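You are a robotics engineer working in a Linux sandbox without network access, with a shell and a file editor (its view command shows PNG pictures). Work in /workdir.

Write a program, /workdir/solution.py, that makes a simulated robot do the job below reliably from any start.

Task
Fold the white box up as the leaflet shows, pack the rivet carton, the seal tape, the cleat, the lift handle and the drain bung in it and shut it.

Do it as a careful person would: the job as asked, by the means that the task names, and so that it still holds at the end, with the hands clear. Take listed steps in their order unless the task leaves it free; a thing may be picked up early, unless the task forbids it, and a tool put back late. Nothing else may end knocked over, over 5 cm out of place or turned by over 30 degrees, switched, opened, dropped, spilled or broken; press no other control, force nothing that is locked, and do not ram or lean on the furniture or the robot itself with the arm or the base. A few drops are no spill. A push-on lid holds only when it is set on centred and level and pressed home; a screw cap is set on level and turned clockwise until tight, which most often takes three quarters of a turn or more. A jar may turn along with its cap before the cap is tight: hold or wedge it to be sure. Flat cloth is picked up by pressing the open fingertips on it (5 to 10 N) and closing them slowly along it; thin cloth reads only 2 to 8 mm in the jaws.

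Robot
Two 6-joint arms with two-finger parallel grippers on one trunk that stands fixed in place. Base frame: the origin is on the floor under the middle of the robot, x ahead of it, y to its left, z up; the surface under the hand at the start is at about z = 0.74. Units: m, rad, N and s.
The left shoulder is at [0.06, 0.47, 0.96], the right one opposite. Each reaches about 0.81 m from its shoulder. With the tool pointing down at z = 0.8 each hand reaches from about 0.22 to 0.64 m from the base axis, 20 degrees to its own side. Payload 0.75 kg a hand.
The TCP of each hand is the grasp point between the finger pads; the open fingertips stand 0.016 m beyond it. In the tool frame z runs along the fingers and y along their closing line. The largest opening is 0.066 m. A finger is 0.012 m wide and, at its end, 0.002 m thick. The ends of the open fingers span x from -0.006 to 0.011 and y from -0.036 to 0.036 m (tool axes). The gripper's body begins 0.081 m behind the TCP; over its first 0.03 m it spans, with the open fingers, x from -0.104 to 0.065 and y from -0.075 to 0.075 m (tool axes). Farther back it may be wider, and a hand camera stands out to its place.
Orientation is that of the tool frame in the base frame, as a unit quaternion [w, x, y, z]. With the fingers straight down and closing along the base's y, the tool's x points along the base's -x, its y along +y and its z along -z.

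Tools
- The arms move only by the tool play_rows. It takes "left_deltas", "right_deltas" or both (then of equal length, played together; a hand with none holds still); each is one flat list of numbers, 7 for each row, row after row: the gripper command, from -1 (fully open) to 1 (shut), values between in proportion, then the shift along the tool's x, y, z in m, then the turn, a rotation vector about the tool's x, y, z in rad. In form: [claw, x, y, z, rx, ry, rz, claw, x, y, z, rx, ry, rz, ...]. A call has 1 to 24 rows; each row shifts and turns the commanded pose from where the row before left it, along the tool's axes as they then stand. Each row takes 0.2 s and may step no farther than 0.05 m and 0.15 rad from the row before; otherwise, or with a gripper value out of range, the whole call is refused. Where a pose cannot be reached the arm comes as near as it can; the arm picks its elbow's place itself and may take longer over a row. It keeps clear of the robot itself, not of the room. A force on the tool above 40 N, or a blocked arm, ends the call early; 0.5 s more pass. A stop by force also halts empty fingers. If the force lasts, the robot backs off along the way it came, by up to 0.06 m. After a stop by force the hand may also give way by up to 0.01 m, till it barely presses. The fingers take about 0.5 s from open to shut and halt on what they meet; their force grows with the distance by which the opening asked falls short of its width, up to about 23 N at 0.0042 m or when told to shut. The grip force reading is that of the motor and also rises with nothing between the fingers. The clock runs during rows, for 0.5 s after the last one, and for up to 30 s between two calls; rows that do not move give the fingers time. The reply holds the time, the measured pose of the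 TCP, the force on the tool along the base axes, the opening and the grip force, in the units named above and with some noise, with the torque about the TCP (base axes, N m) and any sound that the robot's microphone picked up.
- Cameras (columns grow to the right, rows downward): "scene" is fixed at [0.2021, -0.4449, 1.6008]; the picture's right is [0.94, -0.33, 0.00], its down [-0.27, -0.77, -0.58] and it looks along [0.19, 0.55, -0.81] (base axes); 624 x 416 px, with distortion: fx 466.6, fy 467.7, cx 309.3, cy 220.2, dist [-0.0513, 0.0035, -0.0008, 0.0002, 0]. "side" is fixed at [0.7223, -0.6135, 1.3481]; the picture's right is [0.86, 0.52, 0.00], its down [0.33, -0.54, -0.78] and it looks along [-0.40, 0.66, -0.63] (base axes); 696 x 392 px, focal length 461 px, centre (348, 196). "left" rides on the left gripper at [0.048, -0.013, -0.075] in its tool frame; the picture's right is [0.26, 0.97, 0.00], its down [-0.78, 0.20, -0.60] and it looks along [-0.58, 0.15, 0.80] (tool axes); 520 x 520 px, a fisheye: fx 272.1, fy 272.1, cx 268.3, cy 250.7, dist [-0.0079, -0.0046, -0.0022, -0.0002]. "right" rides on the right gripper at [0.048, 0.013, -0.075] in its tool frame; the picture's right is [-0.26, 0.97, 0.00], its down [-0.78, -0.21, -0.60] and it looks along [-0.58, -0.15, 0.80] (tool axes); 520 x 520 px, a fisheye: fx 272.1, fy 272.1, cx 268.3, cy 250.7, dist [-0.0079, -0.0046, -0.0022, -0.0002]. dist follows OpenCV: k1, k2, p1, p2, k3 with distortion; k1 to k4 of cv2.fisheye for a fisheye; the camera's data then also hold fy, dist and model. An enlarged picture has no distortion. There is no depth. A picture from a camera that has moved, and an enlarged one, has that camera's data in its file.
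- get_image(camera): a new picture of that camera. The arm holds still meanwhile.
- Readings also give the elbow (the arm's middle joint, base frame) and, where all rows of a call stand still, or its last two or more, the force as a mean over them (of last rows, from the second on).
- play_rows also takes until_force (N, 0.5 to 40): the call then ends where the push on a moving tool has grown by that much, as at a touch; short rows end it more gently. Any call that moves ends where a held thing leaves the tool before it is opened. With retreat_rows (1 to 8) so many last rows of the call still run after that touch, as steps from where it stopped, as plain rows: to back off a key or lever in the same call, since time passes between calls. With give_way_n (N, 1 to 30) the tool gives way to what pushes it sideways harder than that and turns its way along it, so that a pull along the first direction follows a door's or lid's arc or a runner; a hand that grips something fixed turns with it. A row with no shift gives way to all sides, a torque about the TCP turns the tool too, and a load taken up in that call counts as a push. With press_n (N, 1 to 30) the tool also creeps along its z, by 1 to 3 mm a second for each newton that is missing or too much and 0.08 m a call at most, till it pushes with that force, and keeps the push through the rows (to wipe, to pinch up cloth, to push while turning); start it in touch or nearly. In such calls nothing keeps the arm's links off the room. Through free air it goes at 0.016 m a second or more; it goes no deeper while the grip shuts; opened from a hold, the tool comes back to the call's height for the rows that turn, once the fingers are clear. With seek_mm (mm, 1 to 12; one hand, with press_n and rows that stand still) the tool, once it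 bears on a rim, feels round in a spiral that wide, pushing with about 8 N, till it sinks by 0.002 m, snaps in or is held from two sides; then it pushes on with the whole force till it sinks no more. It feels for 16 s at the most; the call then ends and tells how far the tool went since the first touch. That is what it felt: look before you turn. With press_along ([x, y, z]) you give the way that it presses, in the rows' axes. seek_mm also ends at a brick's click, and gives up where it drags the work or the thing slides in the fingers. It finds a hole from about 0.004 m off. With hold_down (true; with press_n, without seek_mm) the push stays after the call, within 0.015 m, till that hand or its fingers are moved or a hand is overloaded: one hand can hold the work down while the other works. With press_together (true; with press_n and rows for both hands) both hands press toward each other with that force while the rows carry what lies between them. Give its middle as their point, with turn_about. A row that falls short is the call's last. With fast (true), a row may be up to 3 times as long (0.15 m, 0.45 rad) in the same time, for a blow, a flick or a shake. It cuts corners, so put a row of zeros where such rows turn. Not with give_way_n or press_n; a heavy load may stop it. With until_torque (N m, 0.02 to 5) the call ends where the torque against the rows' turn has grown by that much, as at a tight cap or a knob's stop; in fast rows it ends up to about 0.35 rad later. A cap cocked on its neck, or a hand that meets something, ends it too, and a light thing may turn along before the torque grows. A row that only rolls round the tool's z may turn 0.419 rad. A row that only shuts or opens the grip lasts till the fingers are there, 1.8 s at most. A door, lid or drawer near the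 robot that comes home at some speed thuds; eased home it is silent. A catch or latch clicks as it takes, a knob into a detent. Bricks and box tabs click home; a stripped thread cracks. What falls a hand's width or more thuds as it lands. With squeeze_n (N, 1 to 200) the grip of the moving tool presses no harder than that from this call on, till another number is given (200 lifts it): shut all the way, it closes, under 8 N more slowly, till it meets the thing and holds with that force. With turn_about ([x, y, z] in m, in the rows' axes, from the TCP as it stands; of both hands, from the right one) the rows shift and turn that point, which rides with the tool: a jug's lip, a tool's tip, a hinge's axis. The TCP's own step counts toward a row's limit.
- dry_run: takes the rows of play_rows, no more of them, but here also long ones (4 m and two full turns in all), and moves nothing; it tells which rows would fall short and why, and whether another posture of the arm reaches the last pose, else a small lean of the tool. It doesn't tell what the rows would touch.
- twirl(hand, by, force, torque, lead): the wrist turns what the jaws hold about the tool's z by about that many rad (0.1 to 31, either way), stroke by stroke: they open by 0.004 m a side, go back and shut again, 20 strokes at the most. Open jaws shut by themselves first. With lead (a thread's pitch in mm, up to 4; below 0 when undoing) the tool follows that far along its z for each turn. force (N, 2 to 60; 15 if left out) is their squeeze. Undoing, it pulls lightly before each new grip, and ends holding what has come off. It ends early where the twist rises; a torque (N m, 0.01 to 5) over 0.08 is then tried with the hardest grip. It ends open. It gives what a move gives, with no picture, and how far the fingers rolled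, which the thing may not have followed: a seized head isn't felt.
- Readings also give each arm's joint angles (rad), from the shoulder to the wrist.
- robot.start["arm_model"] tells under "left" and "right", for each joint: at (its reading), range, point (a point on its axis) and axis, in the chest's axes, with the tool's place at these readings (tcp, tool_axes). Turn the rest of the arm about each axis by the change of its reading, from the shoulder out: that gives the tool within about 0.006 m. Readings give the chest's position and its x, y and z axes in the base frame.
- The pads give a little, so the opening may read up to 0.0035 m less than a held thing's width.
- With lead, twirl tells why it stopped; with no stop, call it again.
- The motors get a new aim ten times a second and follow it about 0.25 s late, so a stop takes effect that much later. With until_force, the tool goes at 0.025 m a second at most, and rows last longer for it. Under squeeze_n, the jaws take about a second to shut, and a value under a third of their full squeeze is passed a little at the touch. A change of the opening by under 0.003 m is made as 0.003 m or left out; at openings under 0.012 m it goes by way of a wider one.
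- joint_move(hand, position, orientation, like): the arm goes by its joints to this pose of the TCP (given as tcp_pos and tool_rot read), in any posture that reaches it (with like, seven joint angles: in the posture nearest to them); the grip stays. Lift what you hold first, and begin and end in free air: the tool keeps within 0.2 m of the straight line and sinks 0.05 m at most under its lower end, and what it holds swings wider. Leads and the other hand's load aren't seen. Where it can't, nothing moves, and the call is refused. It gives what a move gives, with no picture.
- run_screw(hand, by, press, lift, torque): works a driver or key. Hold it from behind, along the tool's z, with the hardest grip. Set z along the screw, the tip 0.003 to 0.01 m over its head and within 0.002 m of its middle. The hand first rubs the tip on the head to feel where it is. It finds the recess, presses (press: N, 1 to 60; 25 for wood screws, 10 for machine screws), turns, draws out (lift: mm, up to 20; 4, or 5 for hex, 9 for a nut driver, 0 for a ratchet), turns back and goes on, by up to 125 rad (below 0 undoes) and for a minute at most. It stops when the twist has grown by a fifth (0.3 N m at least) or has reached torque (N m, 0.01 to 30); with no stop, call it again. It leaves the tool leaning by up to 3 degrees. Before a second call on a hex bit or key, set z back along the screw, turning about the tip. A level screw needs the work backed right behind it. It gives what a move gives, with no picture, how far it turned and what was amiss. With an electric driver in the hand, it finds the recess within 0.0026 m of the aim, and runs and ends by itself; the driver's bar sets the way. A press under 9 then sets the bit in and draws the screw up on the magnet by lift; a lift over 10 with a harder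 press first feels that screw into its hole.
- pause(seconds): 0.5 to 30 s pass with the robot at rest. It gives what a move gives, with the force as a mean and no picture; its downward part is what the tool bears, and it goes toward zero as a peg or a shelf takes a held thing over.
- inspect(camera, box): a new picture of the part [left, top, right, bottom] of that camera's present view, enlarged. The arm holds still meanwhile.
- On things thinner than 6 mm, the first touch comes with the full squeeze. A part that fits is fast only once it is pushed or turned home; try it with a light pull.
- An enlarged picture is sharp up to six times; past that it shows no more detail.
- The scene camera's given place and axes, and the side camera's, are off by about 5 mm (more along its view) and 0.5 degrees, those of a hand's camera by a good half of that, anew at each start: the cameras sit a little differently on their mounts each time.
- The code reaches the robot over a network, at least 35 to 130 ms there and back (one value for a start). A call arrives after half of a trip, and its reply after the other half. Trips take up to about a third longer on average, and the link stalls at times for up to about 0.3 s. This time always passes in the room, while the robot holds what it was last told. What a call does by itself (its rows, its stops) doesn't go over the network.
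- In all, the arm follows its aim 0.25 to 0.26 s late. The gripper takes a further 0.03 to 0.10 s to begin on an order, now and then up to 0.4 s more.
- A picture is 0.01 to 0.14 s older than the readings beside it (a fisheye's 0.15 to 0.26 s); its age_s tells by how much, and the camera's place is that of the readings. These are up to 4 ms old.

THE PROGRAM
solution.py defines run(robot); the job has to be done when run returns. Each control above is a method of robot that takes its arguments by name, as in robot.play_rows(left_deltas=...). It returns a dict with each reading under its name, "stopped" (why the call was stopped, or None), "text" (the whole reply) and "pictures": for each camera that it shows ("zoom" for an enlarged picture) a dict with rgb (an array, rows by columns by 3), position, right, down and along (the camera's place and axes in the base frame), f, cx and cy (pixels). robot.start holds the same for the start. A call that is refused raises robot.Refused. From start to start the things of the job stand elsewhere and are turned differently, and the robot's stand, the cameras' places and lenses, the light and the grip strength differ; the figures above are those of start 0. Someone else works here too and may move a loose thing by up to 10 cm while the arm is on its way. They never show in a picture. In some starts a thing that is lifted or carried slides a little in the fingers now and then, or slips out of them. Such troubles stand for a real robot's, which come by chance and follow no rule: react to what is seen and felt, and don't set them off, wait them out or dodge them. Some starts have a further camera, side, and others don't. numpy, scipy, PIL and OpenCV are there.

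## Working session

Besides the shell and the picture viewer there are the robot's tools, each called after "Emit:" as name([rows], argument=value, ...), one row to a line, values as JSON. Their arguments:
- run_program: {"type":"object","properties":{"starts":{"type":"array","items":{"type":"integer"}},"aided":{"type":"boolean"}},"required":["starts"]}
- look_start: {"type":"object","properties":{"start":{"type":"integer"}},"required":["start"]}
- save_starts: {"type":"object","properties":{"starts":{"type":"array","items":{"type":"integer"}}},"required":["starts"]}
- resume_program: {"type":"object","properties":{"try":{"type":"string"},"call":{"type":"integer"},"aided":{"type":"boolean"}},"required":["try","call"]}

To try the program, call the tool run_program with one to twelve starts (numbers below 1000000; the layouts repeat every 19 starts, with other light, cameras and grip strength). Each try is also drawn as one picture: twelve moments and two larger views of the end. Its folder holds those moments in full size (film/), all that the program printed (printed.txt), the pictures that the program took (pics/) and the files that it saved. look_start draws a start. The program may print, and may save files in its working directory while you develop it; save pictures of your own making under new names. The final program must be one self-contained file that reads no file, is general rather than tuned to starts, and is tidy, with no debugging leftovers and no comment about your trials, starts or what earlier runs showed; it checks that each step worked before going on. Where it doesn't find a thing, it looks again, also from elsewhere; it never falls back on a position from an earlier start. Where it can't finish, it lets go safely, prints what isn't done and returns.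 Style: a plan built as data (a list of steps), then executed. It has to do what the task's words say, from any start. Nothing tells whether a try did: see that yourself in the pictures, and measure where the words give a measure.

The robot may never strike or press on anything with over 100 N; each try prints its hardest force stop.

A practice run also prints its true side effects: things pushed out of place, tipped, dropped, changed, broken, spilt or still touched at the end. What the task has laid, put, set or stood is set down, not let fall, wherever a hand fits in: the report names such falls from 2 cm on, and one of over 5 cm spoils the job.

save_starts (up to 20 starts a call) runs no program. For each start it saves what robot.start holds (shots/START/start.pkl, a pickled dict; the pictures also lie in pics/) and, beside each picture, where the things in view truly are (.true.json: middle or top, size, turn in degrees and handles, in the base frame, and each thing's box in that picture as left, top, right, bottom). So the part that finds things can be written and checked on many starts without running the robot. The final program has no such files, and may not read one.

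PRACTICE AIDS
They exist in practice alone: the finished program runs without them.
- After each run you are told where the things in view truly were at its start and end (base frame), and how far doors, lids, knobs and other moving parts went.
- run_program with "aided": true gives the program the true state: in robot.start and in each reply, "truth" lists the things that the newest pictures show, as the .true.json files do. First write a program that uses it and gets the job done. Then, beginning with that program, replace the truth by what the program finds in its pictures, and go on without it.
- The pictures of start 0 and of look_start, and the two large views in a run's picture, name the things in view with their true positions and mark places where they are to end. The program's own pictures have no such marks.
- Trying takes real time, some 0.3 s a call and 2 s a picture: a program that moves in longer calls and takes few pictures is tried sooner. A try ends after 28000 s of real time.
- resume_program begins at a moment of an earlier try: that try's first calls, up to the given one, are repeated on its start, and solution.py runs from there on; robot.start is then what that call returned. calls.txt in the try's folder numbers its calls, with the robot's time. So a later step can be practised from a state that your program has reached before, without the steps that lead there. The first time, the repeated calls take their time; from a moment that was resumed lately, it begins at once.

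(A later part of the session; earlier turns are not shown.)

```bash
cd /workdir && cat dev/devtools.py dev/dry.py dev/load.py dev/ed.py dev/mk.py dev/o.sh dev/vt.py; echo ------; cat dev/e15_works.py dev/e16.py; cat /tmp/t.py
```

```text
# ==== development harness (not part of the final program)
import pickle, base64, zlib, time, traceback
np.set_printoptions(precision=1, suppress=True, linewidth=200)
import builtins
_out = open('out.txt', 'w')
def print(*a, **k): builtins.print(*a, **k, file=_out, flush=True)
class Spy:
    def __init__(s, robot): s._r, s.start, s.Refused, s.n, s.log, s.rig = robot, robot.start, robot.Refused, 0, [], None
    def __getattr__(s, name):
        def call(**kw):
            r = getattr(s._r, name)(**kw); s.n += 1
            if name == 'play_rows':
                g = s.rig
                s.log.append(dict(kind='move', n=s.n, hands=[h for h in HANDS if h + '_deltas' in kw], r={k: v for k, v in r.items() if k not in ('pictures', 'truth')},
                    aims={h: g.aims[h].copy() for h in HANDS}, slide=dict(g.slide), trim=dict(g.trim), goal={h: dict(vars(g.goal[h])) for h in HANDS}))
                odd = [l for l in r['text'].split('\n') if not l.startswith(('time', 'left_', 'right_', 'chest', 'left joints', 'right joints', 'stops so far'))]
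                if odd or r['stopped']: print('  !! call', s.n, odd, r['stopped'])
            s.truth = r.get('truth')
            return r
        return call
_look = Rig.look
def look_logged(self, name, at=None, radius=None):
    v = _look(self, name, at, radius)
    v.n = self.robot.n; cv2.imwrite(f'p{v.n:03d}_{name}.jpg', v.rgb[:, :, ::-1], [1, 97])
    self.robot.log.append(dict(kind='pic', n=self.robot.n, name=name, q=v.q, t=v.t.copy(), given=v.given, f=v.f, c=v.c, model=v.model, dist=v.dist, truth=self.robot.truth,
        tips={h: self.tip(h) for h in HANDS}, gaps={h: self.gap(h) for h in HANDS}, box=(JOB.box.t.copy(), JOB.box.angles.copy()) if getattr(JOB, 'box', None) else None))
    return v
Rig.look = look_logged
JOB = None
def truth_line():
    T = JOB.rig.robot.truth or []
    return ' '.join(f"{t['name'][10:]}={t['now']:.0f}" if 'now' in t else f"box={t['centre']},{t['yaw']},{t['tilt']}" for t in T if 'now' in t or t['name'] == 'white box')
def snap(tag):
    spy = JOB.rig.robot; JOB.rig.robot = None
    for l in JOB.rig.lenses.values(): l.rgb = np.zeros_like(l.rgb)
    def plain(o):
        if isinstance(o, dict): return {k: plain(v) for k, v in o.items()}
        if isinstance(o, (list, tuple)): return type(o)(plain(v) for v in o)
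        if isinstance(o, View): return None
        if type(o).__name__ in globals() and hasattr(o, '__dict__'): return {'__cls': type(o).__name__, **plain(vars(o))}
        return o
    open(f'snap_{spy.n}.pkl', 'wb').write(zlib.compress(pickle.dumps((spy.n, plain(JOB))))); JOB.rig.robot = spy
    print(f'== snap {spy.n} {tag} t={JOB.rig.reply["time"]}')
def unplain(o):
    if isinstance(o, dict):
        d = {k: unplain(v) for k, v in o.items()}
        if '__cls' in d:
            x = object.__new__(globals()[d.pop('__cls')]); x.__dict__.update(d); return x
        return d
    if isinstance(o, (list, tuple)): return type(o)(unplain(v) for v in o)
    return o
def run(robot):
    global JOB
    spy = Spy(robot)
    if STATE:
        spy.n, d = pickle.loads(zlib.decompress(base64.b64decode(STATE))); JOB = unplain(d); JOB.rig.robot = spy
    else: JOB = Job(spy)
    spy.rig = JOB.rig
    try: experiment(JOB)
    except Exception: print(*[l for l in traceback.format_exc().split("\n") if "~~" not in l and "^^" not in l][-8:], sep="\n")
    pickle.dump(spy.log, open('log.pkl', 'wb')); snap('end')
def show(tag, *hands):
    rig = JOB.rig
    print(rig.robot.n, tag, *[f"| {h[0]} {JOB.local(h)} e{(rig.tip(h)[:3,3]-rig.goal[h].p)@rz(JOB.box.yaw)*1000} F{np.array(rig.reply.get(h+'_mean force',rig.reply[h+'_ft_force']))@rz(JOB.box.yaw)} g{rig.gap(h)*1000:.1f}" for h in hands or HANDS])
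def peek(u=0, v=0, r=0.2, cams=('scene',), w=20):
    for c in cams: JOB.rig.look(c, JOB.box.t[:3, 3] + rz(JOB.box.yaw) @ [u, v, w] / 1000, r) if r else JOB.rig.look(c)
    print('    pic', JOB.rig.robot.n, truth_line())
def true_angle(name):
    for t in JOB.rig.robot.truth or []:
        if t['name'] == 'white box ' + name: return t['now']
    return -1
TRUE_NAME = {'front wall': 'front', 'wall top': 'top', 'inner wall': 'inner', 'back wall': 'back', 'lid': 'lid', 'lid flap': 'flap'}
for a_, b_ in (('left', 'near'), ('right', 'far')):
    TRUE_NAME.update({a_ + ' side': b_, a_ + ' front ear': b_ + ' front ear', a_ + ' back ear': b_ + ' back ear', a_ + ' lid wing': b_ + ' wing'})
def short(n): return ''.join(w[0] for w in n.split()) if ' ' in n else n
def truth_line(est=False):
    out = []
    for t in JOB.rig.robot.truth or []:
        if t['name'] == 'white box':
            c = np.array(t['centre']); b = JOB.box
            out.insert(0, f"box off {((c - b.t[:3, 3]) @ rz(b.yaw) * 1000).round().astype(int)} {t['yaw'] - np.degrees(b.yaw):.0f}" + (f" tilt {t['tilt']}" if t['tilt'] else ''))
        elif 'now' in t and t['name'][10:] in TRUE_NAME:
            n = TRUE_NAME[t['name'][10:]]
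            if abs(t['now']) > 1.5 or (est and abs(JOB.box[n]) > 2.5): out.append(f"{short(n)}={t['now']:.0f}" + (f"({JOB.box[n]:.0f})" if est and abs(JOB.box[n] - t['now']) > 2 else ''))
    return ' '.join(out[:1] + sorted(out[1:]))
_move = Rig.move
def move_checked(self, speed=0.1, rest=0, trims=None, squeeze=200, **paths):
    P = {h: paths.get(h, self.goal[h]) for h in HANDS}; P = {h: p if isinstance(p, list) else [p] for h, p in P.items()}; worst = (0,)
    for k in range(max(map(len, P.values()))):
        for n, v in self.rooms(**{h: p[min(k, len(p) - 1)] for h, p in P.items()}).items():
            if n.split()[0] in paths or n.startswith('the'): worst = min(worst, (round(v * 1000), n, k))
    if worst[0] < 0: print('  ?? call', self.robot.n + 1, worst, where())
    return _move(self, speed, rest, trims, squeeze, **paths)
Rig.move = move_checked

def where(): return '>'.join(f.name for f in traceback.extract_stack() if hasattr(Job, f.name))

def why(**paths):
    paths = {h: p if isinstance(p, list) else [p] for h, p in paths.items()}
    return '%d %s@%d' % min((round(v * 1000), n, k) for k in range(max(map(len, paths.values()))) for n, v in JOB.rig.rooms(**{h: p[min(k, len(p) - 1)] for h, p in paths.items()}).items())

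def compare(views, matched, sought, loose):
    T = [t for e in JOB.rig.robot.log[-len(views):] for t in e.get('truth') or []]
    JOB.rig.robot.truth = list({t['name']: t for t in T}.values())
    print('    seen', JOB.rig.robot.n, f'{matched.sum()}/{sought.sum()}', *[f'{short(n)}~{JOB.box[n]:.0f}' for n in loose], truth_line(True))
# python3 dev/dry.py : runs solution.py's experiment with a perfect fake robot; prints clearance warnings
import sys,types,os
os.makedirs('/tmp/dry',exist_ok=True); src=open('/workdir/solution.py').read(); os.chdir('/tmp/dry')
exec(compile(src,'/workdir/solution.py','exec'))
def print(*a,**k): builtins.print(*a,**k)
def _move(self,speed,rest,trims,squeeze,**paths):
    self.reply=dict(self.reply); self.robot.n+=1
    for h,p in paths.items():
        for g in p if isinstance(p,list) else [p]:
            if np.abs(self.joints_for(h,g)-self.joints_for(h,self.goal[h])).max()>2.2: print('  ?? jump',h,where())
            self.goal[h]=g.but(gap=self.goal[h].gap if g.gap is None else g.gap)
        t=fk(h,self.joints_for(h,self.goal[h])); x,y,z,w=Rot.from_matrix(t[:3,:3]).as_quat()
        self.reply.update({h+'_tcp_pos':t[:3,3],h+'_tool_rot':[w,x,y,z],h+'_grip_width':.035 if self.goal[h].gap==.03 else self.goal[h].gap})
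def nothing(*a,**k): return []
def true_angle(n): return 0
Job.watch=show=peek=compare=Rig.wait=Rig.look=nothing
def snap(tag): print('==',tag)
t0=time.time(); run(types.SimpleNamespace(start=None,Refused=Exception)); print('cpu',round(time.time()-t0))
exec(open('/workdir/dev/off.py').read())
import zlib,glob
def unplain(o):
    if isinstance(o, dict):
        d = {k: unplain(v) for k, v in o.items()}
        if '__cls' in d:
            x = object.__new__(globals()[d.pop('__cls')]); x.__dict__.update(d); return x
        return d
    if isinstance(o, (list, tuple)): return type(o)(unplain(v) for v in o)
    return o
def load(run,n=None):
    d=glob.glob(f'/workdir/runs/{run}*')[0]
    n=n or max(int(f.split('_')[-1][:-4]) for f in glob.glob(d+'/snap_*'))
    return unplain(pickle.loads(zlib.decompress(open(f'{d}/snap_{n}.pkl','rb').read()))[1]),{e['n']:e for e in pickle.load(open(d+'/log.pkl','rb'))}
def ed(name,*pairs):
    p=f'/workdir/dev/{name}.py'; s=open(p).read()
    for a,b in zip(pairs[::2],pairs[1::2]):
        if a not in s: print('MISSING in',name,':',a[:70])
        s=s.replace(a,b)
    open(p,'w').write(s)
def put(name,text):
    """replace (or append) the functions / methods given in text, by name"""
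    import re
    p=f'/workdir/dev/{name}.py'; s=open(p).read()
    text=text.strip('\n'); ind=re.match(r' *',text).group()
    for blk in re.split(rf'\n+(?={ind}(?:def|class) )',text):
        head=re.match(rf'{ind}(def|class) \w+',blk).group()
        m=re.search(rf'^{head}\b.*?(?=\n+ {{0,{len(ind)}}}[^ \n]|\n*\Z)',s,re.S|re.M)
        if m: s=s[:m.start()]+blk+s[m.end():]
        else: s=s.rstrip('\n')+('\n\n' if ind else '\n\n\n')+blk+'\n'
    open(p,'w').write(s)
def cut(name,*fns):
    import re
    p=f'/workdir/dev/{name}.py'; s=open(p).read()
    for fn in fns:
        ind=re.search(rf'^( *)(def|class) {fn}\b',s,re.M).group(1)
        s=re.sub(rf'^{ind}(def|class) {fn}\b.*?(\n+(?= {{0,{len(ind)}}}[^ \n])|\Z)','',s,count=1,flags=re.S|re.M)
    open(p,'w').write(s)
import sys,base64,glob
exp=sys.argv[1]; st=''
if len(sys.argv)>2: st=base64.b64encode(open(glob.glob(f'runs/{sys.argv[2]}*/snap_{sys.argv[3]}.pkl')[0],'rb').read()).decode()
parts=open('dev/parts.txt').read().split()
src=''.join(open(f'dev/{n}.py').read() for n in parts+['devtools',exp])+f'\nSTATE = "{st}"\n'
compile(src,'s','exec'); open('solution.py','w').write(src)
#!/bin/bash
# o.sh [cols h] [pic numbers...] : print the last run's output and make a montage
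d=${D:-$(ls -d runs/* | tail -1)}; echo $d; [ -z "$Q" ] && cut -c1-${W:-190} $d/out.txt | sed -E 's/ [a-z ]+=-?0\b//g'
if [ $# -ge 2 ]; then c=$1; h=$2; shift 2; if [ $# -gt 0 ]; then f=$(for n in "$@"; do ls $d/p$(printf %03d $n)_*; done); else f=$(ls $d/p[0-9]*.jpg); fi; python3 dev/mont.py $c $h $f; fi
exec(open('/workdir/dev/load.py').read())
TRUE_NAME = {'front wall': 'front', 'wall top': 'top', 'inner wall': 'inner', 'back wall': 'back', 'lid': 'lid', 'lid flap': 'flap'}
for a_, b_ in (('left', 'near'), ('right', 'far')):
    TRUE_NAME.update({a_ + ' side': b_, a_ + ' front ear': b_ + ' front ear', a_ + ' back ear': b_ + ' back ear', a_ + ' lid wing': b_ + ' wing'})
def short(n): return ''.join(w[0] for w in n.split()) if ' ' in n else n
def view_of(run,e):
    d=glob.glob(f'/workdir/runs/{run}*')[0]; t=e['t']
    v=View(dict(rgb=cv2.imread(glob.glob(f"{d}/p{e['n']:03d}_*")[0])[:,:,::-1].copy(),f=e['f'][0],fy=e['f'][1],cx=e['c'][0],cy=e['c'][1],model=e['model'],dist=e['dist'],right=t[:3,0],down=t[:3,1],along=t[:3,2],position=t[:3,3]),e['name'],e['q'])
    return v
def true_box(es,box):
    b=box.copy(); seen=set()
    for e in es:
        for t in e.get('truth') or []:
            if t['name']=='white box': b.t=Box(*t['centre'][:2],np.radians(t['yaw'])).t
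            elif 'now' in t and t['name'][10:] in TRUE_NAME: b[TRUE_NAME[t['name'][10:]]]=t['now']; seen.add(TRUE_NAME[t['name'][10:]])
    return b,seen
def draw(v,box):
    im=v.rgb[:,:,::-1].copy(); p,u,n,free=v.rims(box)
    for q in u[free]: cv2.circle(im,tuple(np.round(q).astype(int)),1,(0,0,255),-1)
    return im
def sheet(ims,h=420,cols=4,f='/workdir/pics/a.png'):
    ims=[cv2.resize(i,(int(i.shape[1]*h/i.shape[0]),h),interpolation=cv2.INTER_AREA) for i in ims]
    rows=[np.hstack(ims[k:k+cols]) for k in range(0,len(ims),cols)]; W=max(r.shape[1] for r in rows)
    cv2.imwrite(f,np.vstack([np.pad(r,((0,0),(0,W-r.shape[1]),(0,0))) for r in rows]))
------
def experiment(j):
    rig, b = j.rig, j.box
    j.lift('left', by=0.05)
    cam = -90
    j.go('left', lid_lift(b, b['back'], cam, 15))
    j.let_go('right', 0.03, 0.055)
    stop = at(b, (0, -69, 53), lean(52, 90), 180, 0, -14 * UP)
    j.go('right', stop, 0.012); rig.settle('right', 0.0015); rig.move(speed=0.04, right=stop)
    show('pin')
    rig.move(speed=0.08, left=[lid_lift(b, a, cam) for a in np.linspace(b['back'], 90, 6)] + [lid_push(b, a, r) for a, r in ((6, 100), (10, 60), (20, 58))])
    show('up'); peek(0, 0, 0.17, ['side'], w=80)
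    rig.move(speed=0.04, left=[lid_push(b, a, 60) for a in (35, 45, 55, 62)])
    show('62'); peek(0, 0, 0.15, ['side'], w=50)
    snap('half')
    rig.move(right=[stop.but(push=(0, 0, 0)), at(b, (0, -105, 70), lean(50, 90), 180, 0), at(b, (0, -105, 115), lean(50, 90), 180, 0), flap_push(b, 62, 64, 8)])
    rig.move(speed=0.04, left=[lid_push(b, a, 60) for a in (62, 64, 66, 68)], right=[flap_push(b, a, f) for a, f in ((62, 64), (64, 80), (66, 97), (68, 116))])
    show('tuck'); peek(r=0, cams=['right'])
    rig.move(speed=0.03, left=[lid_push(b, a, 60) for a in (74, 81)], right=[flap_push(b, a, f) for a, f in ((74, 110), (80, 102))])
    show('in'); peek(r=0, cams=['right'])
    snap('in')
    rig.move(right=[at(b, (0, -110, 70), lean(50, 90), 180, 0), at(b, (0, -150, 80), lean(50, 90), 180, 60)])
    rig.move(speed=0.04, rest=3, left=lid_push(b, 90, 60, 20))
    show('down'); peek(0, 0, 0.15, ['scene'], w=50); peek(r=0, cams=['right'])
    j.lift('left', by=0.12); rig.wait(5)
    peek(0, 0, 0.15, ['scene'], w=50); rig.wait(20); peek(r=0, cams=['right'])
def experiment(j):
    rig = j.rig
    j.survey(); snap('survey')
    T = {t['name']: t for e in rig.robot.log for t in e.get('truth') or []}
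    for p, tilt, heading, side in (((0.36, -0.24, 0.17), 0, 0, 180), ((0.46, -0.32, 0.17), 0, 0, -110), ((0.46, -0.08, 0.17), 15, 45, 100)):
        rig.move(speed=0.2, rest=2, right=Goal(np.array(p) + [0, 0, TABLE], aim(lean(tilt, heading), x=level(side))))
        rig.look('right')
    for n in ('rivet carton', 'seal tape', 'cleat', 'lift handle', 'drain bung'):
        c = np.array(T[n]['centre']); d = c - shoulder('right'); h = np.degrees(np.arctan2(d[1], d[0]))
        z = lean(np.clip((np.hypot(*d[:2]) - 0.55) * 250, 0, 60), h)
        rig.move(speed=0.2, rest=2, right=Goal(c - 0.085 * z / -z[2], aim(z, x=level(h + 180))))
        rig.look('right', c, 0.065)
exec(open('/workdir/dev/vt.py').read())
import sys
ims=[]
for run in ('051_start9','051_start3'):
    j,log=load(run); cal=j.rig.cal; V=[]
    for n,e in log.items():
        if e['kind']=='pic' and n<=35:
            v=view_of(run,e); v.t=cal.camera(e['name'],e['q'],e['given']); v.colours=colours(v)
            if e['name'] in HANDS: v.mount=cal.mount[e['name']]; v.clear=clear_of_hand(v)
            V.append(v)
    T={t['name']:t for e in log.values() for t in e.get('truth') or []}
    H=[v for v in V if v.name in HANDS]; M={}
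    for a in THINGS:
        th=Thing(*a); t0=time.time(); s,t=th.seek(H,(.46,-.1),.3,.002,np.radians(np.arange(0,360,10)))
        tr=T[th.name]; print(th.name,round(s,2),((t[:2,3]-tr['centre'][:2])*1000).round(),round(np.degrees(np.arctan2(t[1,0],t[0,0]))),tr['yaw'],round(time.time()-t0,1))
        for c in th.dbg[0]: M[c]=th.dbg[0][c]/th.dbg[1]
    col=dict(blue=(255,0,0),dark=(0,255,0),grey=(200,200,200),red=(0,0,255),brass=(0,200,255))
    ims.append(np.clip(sum(M[c][...,None]*np.array(col[c]) for c in M),0,255).astype(np.uint8)[::-1])
    g=j.rig.ground.grid; w=sum((sample(v.colours['wood'],v.project(g))>.5)*((g-v.t[:3,3])@v.t[:3,2]>.03)*(sample(v.clear,v.project(g)) if v.name in HANDS else 1) for v in V)
    ims.append(cv2.cvtColor(np.uint8(np.clip(w*60,0,255))[::-1],cv2.COLOR_GRAY2BGR))
sheet(ims,480)
```

```bash
cd /workdir && ls runs/051_start9 runs/051_start3 | head -80; D=runs/051_start9 Q=1 bash dev/o.sh 4 400 31 33 35 37 39 41 43 45
```

```text
runs/051_start3:
calls.txt
film
film.png
log.pkl
out.txt
p002_scene.jpg
p003_side.jpg
p005_left.jpg
p007_left.jpg
p009_left.jpg
p011_left.jpg
p013_left.jpg
p015_left.jpg
p018_right.jpg
p020_right.jpg
p022_right.jpg
p024_right.jpg
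p026_right.jpg
p028_right.jpg
p031_right.jpg
p033_right.jpg
p035_right.jpg
p037_right.jpg
p039_right.jpg
p041_right.jpg
p043_right.jpg
p045_right.jpg
pics
printed.txt
snap_29.pkl
snap_45.pkl
solution.py

runs/051_start9:
calls.txt
film
film.png
log.pkl
out.txt
p002_scene.jpg
p003_side.jpg
p005_left.jpg
p007_left.jpg
p009_left.jpg
p011_left.jpg
p013_left.jpg
p015_left.jpg
p018_right.jpg
p020_right.jpg
p022_right.jpg
p024_right.jpg
p026_right.jpg
p028_right.jpg
p031_right.jpg
p033_right.jpg
p035_right.jpg
p037_right.jpg
p039_right.jpg
pics
printed.txt
snap_29.pkl
snap_39.pkl
solution.py
runs/051_start9ls: cannot access 'runs/051_start9/p041_*': No such file or directory
ls: cannot access 'runs/051_start9/p043_*': No such file or directory
ls: cannot access 'runs/051_start9/p045_*': No such file or directory
```

View /workdir/pics/a.png

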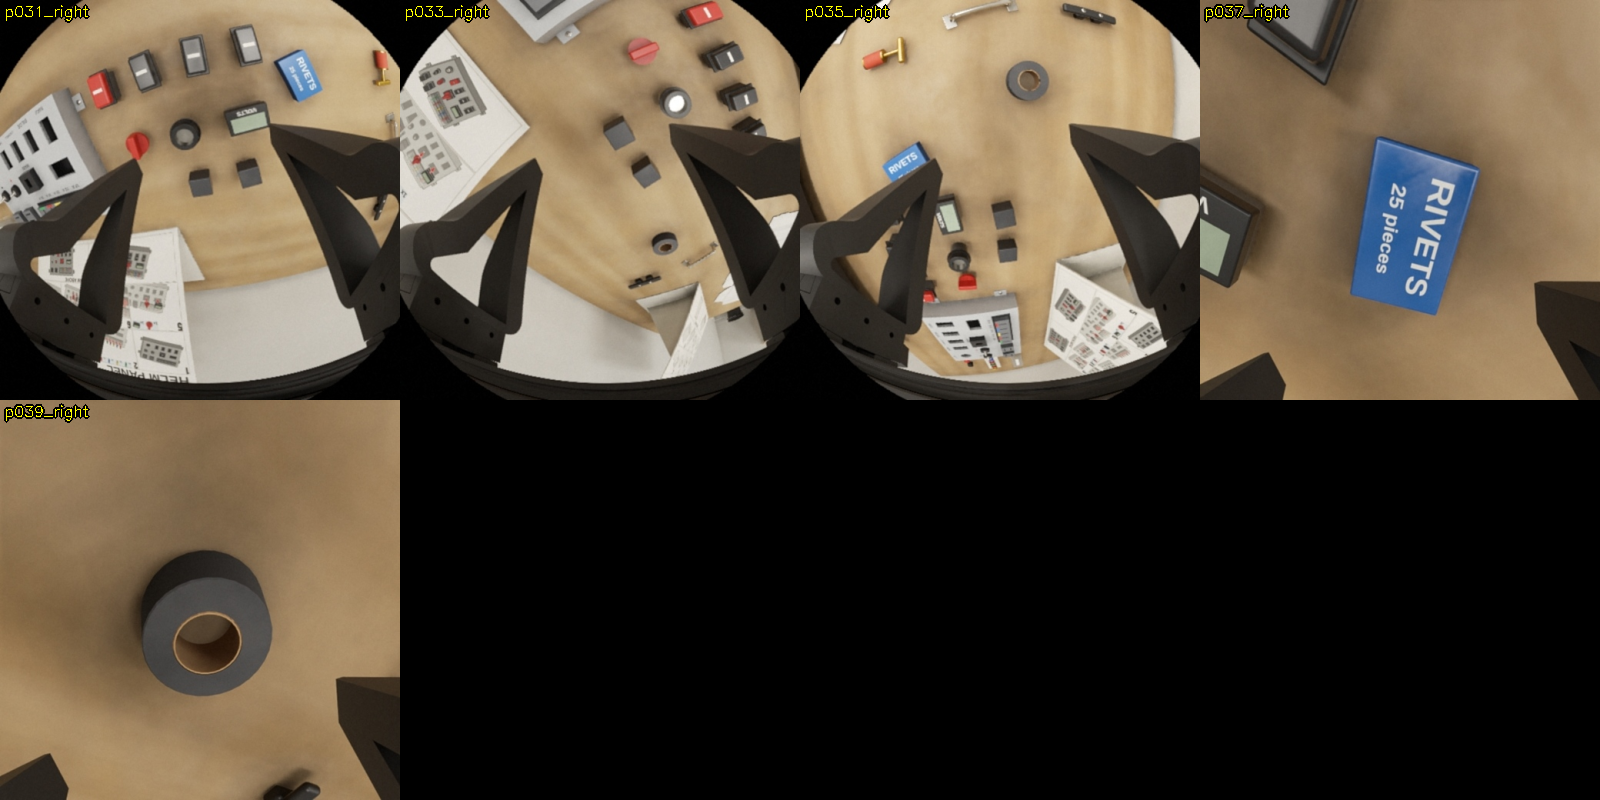

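```bash
cd /workdir && cat > /tmp/h.py <<'E'
exec(open('/workdir/dev/vt.py').read())
ims=[]
for run in ('051_start9','051_start3'):
    j,log=load(run); cal=j.rig.cal
    T={t['name']:t for e in log.values() for t in e.get('truth') or []}
    c=np.array(T['lift handle']['centre']); print(T['lift handle'])
    for n,e in log.items():
        if e['kind']=='pic' and e['name'] in HANDS:
            v=view_of(run,e); 
            if n<=35: v.t=cal.camera(e['name'],e['q'],e['given'])
            v.mount=cal.mount[e['name']]
            ray=v.t[:3,3]-c
            if n<=35 and sample(clear_of_hand(v),v.project(c[None]))[0]<1: continue
            if n>35 and n!=43: continue
            if ray[2]**4/(ray@ray)**3<3: continue
            g=table_grid(c,.07,.0005,TABLE+.016); px=v.project(g)
            r,gg,b=np.log(cv2.GaussianBlur(v.rgb.astype(np.float32),(0,0),.9)+4).transpose(2,0,1)
            a=sample(v.rgb,px)[...,::-1]; d=sample(b-r,px); d=np.uint8(np.clip((d-np.median(d))*500+60,0,255))
            im=np.vstack([a,cv2.cvtColor(d,cv2.COLOR_GRAY2BGR)]).copy(); cv2.putText(im,f'{n}',(4,20),0,.7,(0,0,255),2); ims.append(im)
sheet(ims,400,7)
E
python3 /tmp/h.py
```

```text
{'name': 'lift handle', 'centre': [0.476, 0.068, 0.75], 'size': [0.094, 0.022, 0.022], 'yaw': 15.0, 'tilt': 0, 'foot_top_z': [0.739, 0.761]}
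{'name': 'lift handle', 'centre': [0.548, -0.193, 0.75], 'size': [0.094, 0.022, 0.022], 'yaw': 118.0, 'tilt': 0, 'foot_top_z': [0.739, 0.761]}
```

View /workdir/pics/a.png

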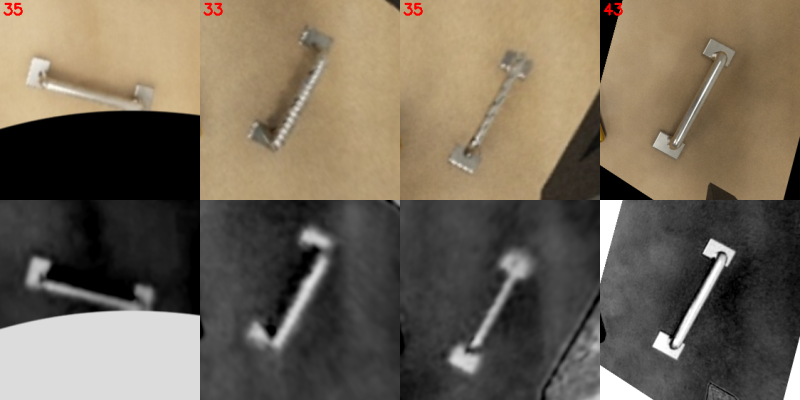

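```bash
cd /workdir && for r in 031 032 034 037 039 040 041 047; do echo "--- $r"; sed -n '/^def experiment/,/^STATE/p' runs/$r*/solution.py | grep -v '^STATE' | grep -v '^$' | cut -c1-220; done; grep -A8 '^def wall_roll' runs/034*/solution.py;  grep -A8 '^def wall_roll' runs/037*/solution.py
```

```text
--- 031
def experiment(j):
    j.raise_side(1,3)
    snap('side')
    j.start_side(-1); j.raise_side(-1,3); snap('side')
    for s,e in ((-1,1),(1,1),(1,-1),(-1,-1)):
        j.fold_ear(s,e); snap('ear')
        if j.box[SIDES[s]+(' back ear' if e>0 else ' front ear')]<60: return
    j.raise_front(); snap('front'); j.lock_front()
--- 032
def experiment(j):
    for s,e in ((-1,1),(1,1),(1,-1),(-1,-1)):
        j.fold_ear(s,e); snap('ear')
        if j.box[SIDES[s]+(' back ear' if e>0 else ' front ear')]<60: return
    j.raise_front(); snap('front'); j.lock_front()
--- 034
def experiment(j):
    j.lock_front()
--- 037
def experiment(j):
    rig=j.rig
    def rep(t):
        rig.wait(2); show(t,"right"); print('    grip',rig.reply['right_gripper_force']); peek(0,-60,0.13)
        return true_angle('inner wall')>80
    j.box.t=j.box.t@pose([0.004,-0.004,0],np.eye(3))
    j.go("left",Goal([0.26,0.42,1.05],DOWN,OPEN))
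    rig.move(rest=1, right=rig.here("right").but(gap=0.03))
    j.box.t[:2,3]+=[-0.03,-0.085]
    rig.move(right=wall_pinch(j.box,-3,5,15,30).but(-0.003*UP)); rep("dragged")
    rig.move(right=wall_pinch(j.box,-3,-12,35,36)); rig.settle("right",0.002); rep("tilted"); snap("tilted")
    for f in (12,16,20,200):
        rig.move(rest=5, squeeze=f, right=wall_pinch(j.box,-3,-12,35,0))
        if rep(f): break
    rig.move(rest=2, right=rig.goal["right"].but(gap=0.04))
    rep("open")
    j.lift("right",by=0.07); rep("free")
--- 039
def experiment(j):
    rig=j.rig
    def rep(t):
        rig.wait(1); show(t,"right"); rig.look('scene', j.box.t[:3, 3] + rz(j.box.yaw) @ [.065,-.068,.005], .03)
        print('   ',rig.reply['right_gripper_force'],[true_angle(n) for n in ('front wall','wall top','inner wall')],[l for l in rig.reply['text'].split('\n') if 'sound' in l or 'click' in l])
    rig.move(rest=5, right=wall_pinch(j.box,-3,-12,35,0)); rep('shut')
    rig.move(rest=2, right=wall_pinch(j.box,-3,-5,35,0).but(push=-8*UP)); rep('level')
    for f in (12,8,5,3):
        rig.move(rest=4, squeeze=f, right=rig.goal["right"]); rep(f)
    rig.move(rest=2, right=rig.here("right").but(gap=0.04))
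    rep("open")
    j.lift("right",by=0.07); rep("free")
--- 040
def experiment(j):
    rig=j.rig; j.box=Box(0.375,0.0725,np.radians(-10)).copy({n:j.box[n] for n in NAMES}).copy({'front':90,'top':85,'inner':95,'far':90,'near':90})
    def rep(t):
        show(t,"right"); peek(0,-60,0.13)
    def g(f): return pin(j.box,-10,-68,10,90,f,40).but(UP*0.05)
    j.press(right=g(6)); rep(6)
    for f in (11,16,21,28):
        rig.move(rest=4,right=g(f)); rep(f)
    j.lift("right",by=0.04); rig.wait(3); rep("free")
--- 041
def experiment(j):
    j.stand_lid(); snap('stand')
    for s in (1,-1): j.fold_wing(s); snap('wing')
--- 047
def experiment(j):
    j.stand_lid(); snap('stand')
    for s in (1,-1): j.fold_wing(s); j.crease_wing(s); snap('wing')
    j.fold_flap()
def wall_roll(box, angle, tilt, camera=180):
    """The far finger leads the inner wall over the top, through angle in all; the near one stays outside the wall."""
    up, v = polar(6.9, min(angle, 90)) + polar(37, angle) + polar(1.5 + 2.5 * (angle < 60), angle - 90)
    gap = min(max(v + np.interp(angle, [90, 180], [18, 8]), 30 * (angle < 90)) / np.cos(np.radians(tilt)), 65)
    push = -UP * np.interp(angle, [40, 90, 150], [0, 5, 11])
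    return at(box, (0, -76.5 + v, 50.6 + up), lean(tilt, 90), camera, gap, push, finger=90)


def grip(box, name, u, v, heading, camera, gap=0):
def wall_roll(box, angle, u, tilt, camera):
    """The far finger leads the inner wall over the top, through angle in all; the near one stays outside the wall."""
    up, v = polar(6.9, min(angle, 90)) + polar(37, angle) + polar(1.5 + 2.5 * (angle < 60), angle - 90)
    tilt = np.interp(angle, [60, 140], [25, tilt])
    gap = min(max(v + np.interp(angle, [90, 180], [18, 8]), 30 * (angle < 90)) / np.cos(np.radians(tilt)), 65)
    push = -UP * np.interp(angle, [40, 90], [0, 5])
    return at(box, (u, -76.5 + v, 50.6 + up), lean(tilt, 90), camera, gap, push, finger=90)
```

```bash
cd /workdir && for r in 031 032 034 037 039 040 041; do echo "--- $r"; grep -v '^    \(pic\|seen\)' runs/$r*/out.txt | cut -c1-170 | head -24; done
```

```text
--- 031
68 over | l [ 48.9 -13.3  18.8] e[12.6 -3.3  9.6] F[ 3.1  2.1 16.6] g60.2
70 over | l [ 48.7 -13.3  18.5] e[12.4 -3.3  9.3] F[ 3.2  1.6 15.1] g60.2
72 over | l [ 48.5 -13.3  18.4] e[12.2 -3.3  9.2] F[ 3.2  1.4 14.7] g60.2
== snap 77 side t=127.4
place 0 [410. 227.  -2.] 63 ['5 left joints@2', '4 right joints@0']
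slid [ 0.4  1.4 -2.3]
91 edge | l [-127.7 -143.1    1.2] e[-0.7 -0.1  0.2] F[-3.   4.1  1.1] g49.6
92 in | l [-127.4 -129.7    1.4] e[-0.4 -0.2  0.4] F[ 2.4 -4.9 -2.6] g49.6
94 shut | l [-125.2 -130.4    0.3] e[-3.2  0.1  0.3] F[-5.7  5.7 10.2] g35.0
106 over | l [-40.1 -12.9  17.8] e[-3.8 -2.9  8.6] F[-12.2   6.5  25.2] g61.9
108 over | l [-39.1 -13.2  15.2] e[-2.8 -3.2  6. ] F[-9.4  4.8 19.9] g61.2
110 over | l [-38.5 -13.   13.3] e[-2.2 -3.   4.1] F[-7.1  4.  13.1] g60.9
== snap 115 side t=196.7
place 2 [375. 220.   0.] 57 ['6 the other arm@0', '9 right joints@0', '7 right joints@0', '9 right joints@0']
slid [-5.6  7.7  0.7]
slid [-4.5 -0.6 -0.3]
  !! call 139 ['stopped in row 14 (left hand): the force on the tool passed its limit at 42 N (the readings are from after the stop); the commanded pose is now the measur
  File "solution.py", line 1020, in fold_ear
    rig.move(speed=0.07, rest=2, left=path)
  File "solution.py", line 1206, in move_checked
    return _move(self, speed, rest, trims, squeeze, **paths)
  File "solution.py", line 734, in move
    raise Trouble(self.reply["stopped"] or "a hand could not reach")
<run_path>.Trouble: stopped in row 14 (left hand): the force on the tool passed its limit at 42 N (the readings are from after the stop); the commanded pose is now the me
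--- 032
123 near back ear | l [-85.5  28.6  27.8] e[-0.4 -7.2  0.2] F[ 3.9 -6.3 -5.7] g2.0
== snap 128 ear t=221.4
136 far back ear | l [81.5 28.1 26.8] e[-3.6 -7.7 -0.8] F[-6.   0.8  0.4] g2.0
== snap 141 ear t=247.5
place 3 [395. 227.  -2.] 69 ['6 right joints@0']
slid [-6.5  6.  -0.3]
159 far front ear | l [ 85.4 -33.9  28.8] e[0.4 1.9 1.2] F[-7.3  4.6  3.3] g2.0
== snap 164 ear t=292.8
  ?? call 165 (-5, 'the other arm', 12) fold_ear>hold>press>go
173 near front ear | l [-83.8 -38.3  29.9] e[ 1.2 -2.5  2.3] F[ 4.2 -4.8 -3.3] g2.0
== snap 178 ear t=324.8
place 2 [390. 140.  -8.] 55 ['11 left joints@0', '6 right joints@1']
slid [-5.8 -2.1  1.3]
206 up | l [-5.5 26.6  4.9] e[-0.9  1.6 -0.4] F[-1.7  1.4 24. ] g50.7 | r [  7.6 -53.4  62.3] e[ 7.6 -5.  -1.5] F[ -2.3 -11.8   4.6] g64.6
== snap 210 front t=391.9
212 40 | l [-6.  25.5  5. ] e[-0.8  1.6 -0.3] F[-1.9  2.  22.8] g50.7 | r [  2.5 -73.1  75.5] e[ 2.5 -2.3 -0.2] F[ -3.7 -12.5   2.5] g25.2
214 90 | l [-5.9 25.5  5. ] e[-0.7  1.6 -0.3] F[-0.9  0.2 22.6] g50.7 | r [  3.1 -61.7  54.9] e[3.1 1.3 7. ] F[-3.7 -9.8  4.4] g42.2
216 135 | l [-5.2 27.   4.9] e[-0.1  3.1 -0.5] F[-1.3  2.3 22. ] g50.3 | r [  4.4 -59.2  50.9] e[ 4.4  4.5 21.3] F[ -3.3 -11.1  19.2] g34.7
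  ?? call 218 (-1, 'right joints', 1) lock_front
218 165 | l [-4.5 28.8  5.1] e[ 0.7  4.9 -0.2] F[-1.1  0.7 20.8] g50.3 | r [  5.9 -60.8  48.6] e[ 5.9  8.6 26. ] F[ -3.5 -13.1  17.2] g26.2
221 shut | l [-3.6 28.8 57.9] e[0.9 0.  2.8] F[ 0.4 -0.2 -3.4] g50.3 | r [  6.5 -62.8  47.8] e[ 6.5 10.3 26.6] F[ 2.5  6.  10.1] g15.3
  !! call 223 ['right hand out of reach, approached as far as the arm can: row 1 (row 1: the arm is stretched; short by 0.0 m and 0.052 rad)'] None
  File "solution.py", line 1133, in lock_front
    rig.move(rest=2, right=rig.goal["right"].but(gap=0.04))
--- 034
212 90 | r [  3.2 -61.7  37.5] e[ 3.2  0.4 -0.9] F[-1.4 -5.4  4.6] g63.9
214 135 | r [  1.7 -70.6   8.3] e[ 1.7 -4.7 -8.5] F[-0.7 -5.7  6.3] g50.7
216 155 | r [  1.2 -71.7   5.2] e[ 1.2 -1.7 -6.9] F[-0.5 -2.8  8. ] g36.4
== snap 218 low t=404.2
219 shut | r [  0.6 -74.7   3.2] e[ 0.6 -1.7 -3.8] F[ 1.8  1.8 10.6] g23.8
221 shut | r [  0.7 -74.8   3.2] e[ 0.7 -1.8 -3.8] F[ 1.5  0.4 10.4] g23.5
== snap 223 end t=409.3
--- 037
  !! call 220 ['stopped in row 3 (right hand): the held thing left the tool; the commanded pose is now the measured one'] stopped in row 3 (right hand): the held thing le
222 dragged | r [ -2.3 -69.2   6.6] e[0.7 0.8 0.1] F[ 2.2  7.4 -3. ] g30.9
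    grip 2.2
227 tilted | r [ -2.7 -74.3  14.1] e[ 0.3 -0.7  1.2] F[ 0.8  6.  -1.3] g35.7
    grip 4.6
== snap 228 tilted t=419.7
230 12 | r [ -2.8 -74.5  14. ] e[ 0.2 -0.9  1.1] F[0.5 7.5 0. ] g35.0
    grip 10.3
233 16 | r [ -2.7 -74.6  14.5] e[ 0.3 -1.   1.6] F[-0.1  2.6  0.2] g27.2
    grip 12.2
236 20 | r [ -1.7 -74.4  17.5] e[ 1.3 -0.8  4.6] F[-0.4 -2.3  1.3] g9.9
    grip 18.5
239 open | r [ -2.3 -74.1  17.1] e[ 0.7 -0.5  4.2] F[ 0.5  3.9 -0.3] g39.8
    grip 0.1
242 free | r [ -2.6 -76.1  84.9] e[-0.2 -2.1 -2.2] F[ 0.3  3.8 -2.8] g39.8
    grip 0.0
== snap 243 end t=441.5
--- 039
230 shut | r [ -2.3 -73.4  17.9] e[0.7 0.2 5. ] F[ 0.  -2.   1.2] g9.5
    23.6 [90.5, 70.3, 109.8] []
233 level | r [ -1.1 -74.4   7.6] e[ 1.9 -2.9 -3.9] F[0.8 5.4 4.2] g8.8
    22.2 [90.4, 70.6, 109.6] []
236 12 | r [ -1.2 -74.5   7.6] e[ 1.8 -3.  -3.9] F[0.6 4.4 2.9] g9.2
    12.6 [90.4, 71.0, 109.1] []
239 8 | r [ -1.2 -74.6   7.5] e[ 1.8 -3.1 -4. ] F[1.1 4.8 2.1] g9.5
    7.5 [90.0, 72.5, 107.7] []
242 5 | r [ -1.1 -74.5   6.7] e[ 1.9 -3.  -4.8] F[0.9 5.8 3.4] g9.9
    5.2 [89.8, 78.6, 101.8] []
245 3 | r [ -1.9 -76.3   6.4] e[ 1.1 -4.8 -5.1] F[-0.4  4.8  4.6] g9.9
    3.0 [89.6, 79.5, 100.9] []
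248 open | r [ -1.  -77.2   7.8] e[ 0.9 -0.9  1.3] F[ 0.2  7.6 -0. ] g40.1
    0.1 [89.5, 79.4, 99.6] []
251 free | r [  0.8 -79.2  74.9] e[ 1.8 -2.  -2.9] F[ 0.2  4.1 -2.6] g40.5
    0.1 [89.5, 79.5, 99.6] []
== snap 252 end t=445.5
--- 040
  !! call 254 ['heard: click, click'] None
254 6 | r [ -9.9 -71.1  52.4] e[ 0.1 -3.1 -1.5] F[-1.  -0.4 12.8] g39.8
256 11 | r [ -9.9 -71.1  52.4] e[ 0.1 -3.1 -1.5] F[-0.4  0.7 16.4] g40.1
258 16 | r [-10.1 -71.5  52.3] e[-0.1 -3.5 -1.6] F[-0.7 -0.3 20.4] g40.5
260 21 | r [-10.  -71.9  51.6] e[-0.  -3.9 -2.3] F[-0.1  2.5 24.6] g40.1
262 28 | r [-10.5 -73.3  51.9] e[-0.5 -5.3 -2.1] F[-0.9  0.4 31.5] g40.5
265 free | r [-11.7 -73.9  89.4] e[-1.2 -0.7 -2.5] F[-0.   0.5 -2.7] g40.5
== snap 266 end t=464.7
--- 041
271 pitched | l [  2.4 308.3 135.2] e[ 2.4 -3.2  1. ] F[ 0.1 -0.7  1.6] g66.0 | r [ -9.6 -79.1  18.4] e[ 0.4 -2.5 -2. ] F[ 0.1  6.3 -0.7] g8.5
== snap 273 pitched t=477.9
280 back up | l [  0.9  66.8 217.3] e[0.9 5.7 3.3] F[-4.3  5.   0.5] g2.0 | r [ -7.8 -74.6  18.3] e[ 2.2 -1.6 -1.7] F[-0.4 -5.6  5.3] g8.5
283 lid bent | l [  1.1  86.  217.3] e[ 1.1  1.3 12.4] F[ 2.1 -3.   7.7] g2.0 | r [ -7.8 -74.6  18.3] e[ 2.2 -1.6 -1.7] F[ 0.  -5.3  4.8] g8.5
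== snap 288 stand t=500.0
294 far wing | l [ 68.4 139.2 137. ] e[ 0.1 -0.6  0.5] F[ 4.4 -3.4 -1.6] g0.0 | r [ -1.6 -75.5  18.3] e[ 1.9 -0.7 -1.7] F[-0.2 -3.9  4.9] g8.5
== snap 299 wing t=520.5
  ?? call 305 (-14, 'left joints', 3) fold_wing
  !! call 305 ['left hand out of reach, approached as far as the arm can: row 10 (row 10: joint 6 at its end (1 is at the shoulder); short by 0.005 m and 0.105 rad)'] Non
  !! call 306 ['left hand out of reach, approached as far as the arm can: row 1 (row 1: joint 6 at its end (1 is at the shoulder); short by 0.005 m and 0.105 rad)'] None
307 near wing | l [-118.9  192.   109.2] e[-50.7  -8.9  10.3] F[-2.7  0.8 -0.7] g2.0 | r [ -3.1 -73.6  18.3] e[ 1.8 -0.5 -1.7] F[ 0.6 -3.3  4.1] g8.5
  !! call 309 ["left hand out of reach, approached as far as the arm can: row 8 (row 8: the arm would meet the robot's body; short by 0.003 m and 0.087 rad)"] None
  !! call 310 ['stopped in row 10 (left hand): the force on the tool passed its limit at 46 N (the readings are from after the stop); the commanded pose is now the measur
  File "solution.py", line 1192, in let_go
    self.rig.move(rest=1, **{hand: [here, here, here, here.but(-back * here.r[:, 2])]})
  File "solution.py", line 1325, in move_checked
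    return _move(self, speed, rest, trims, squeeze, **paths)
  File "solution.py", line 730, in move
    raise Trouble(stop)
<run_path>.Trouble: stopped in row 10 (left hand): the force on the tool passed its limit at 46 N (the readings are from after the stop); the commanded pose is now the me

== snap 310 end t=550.8
```

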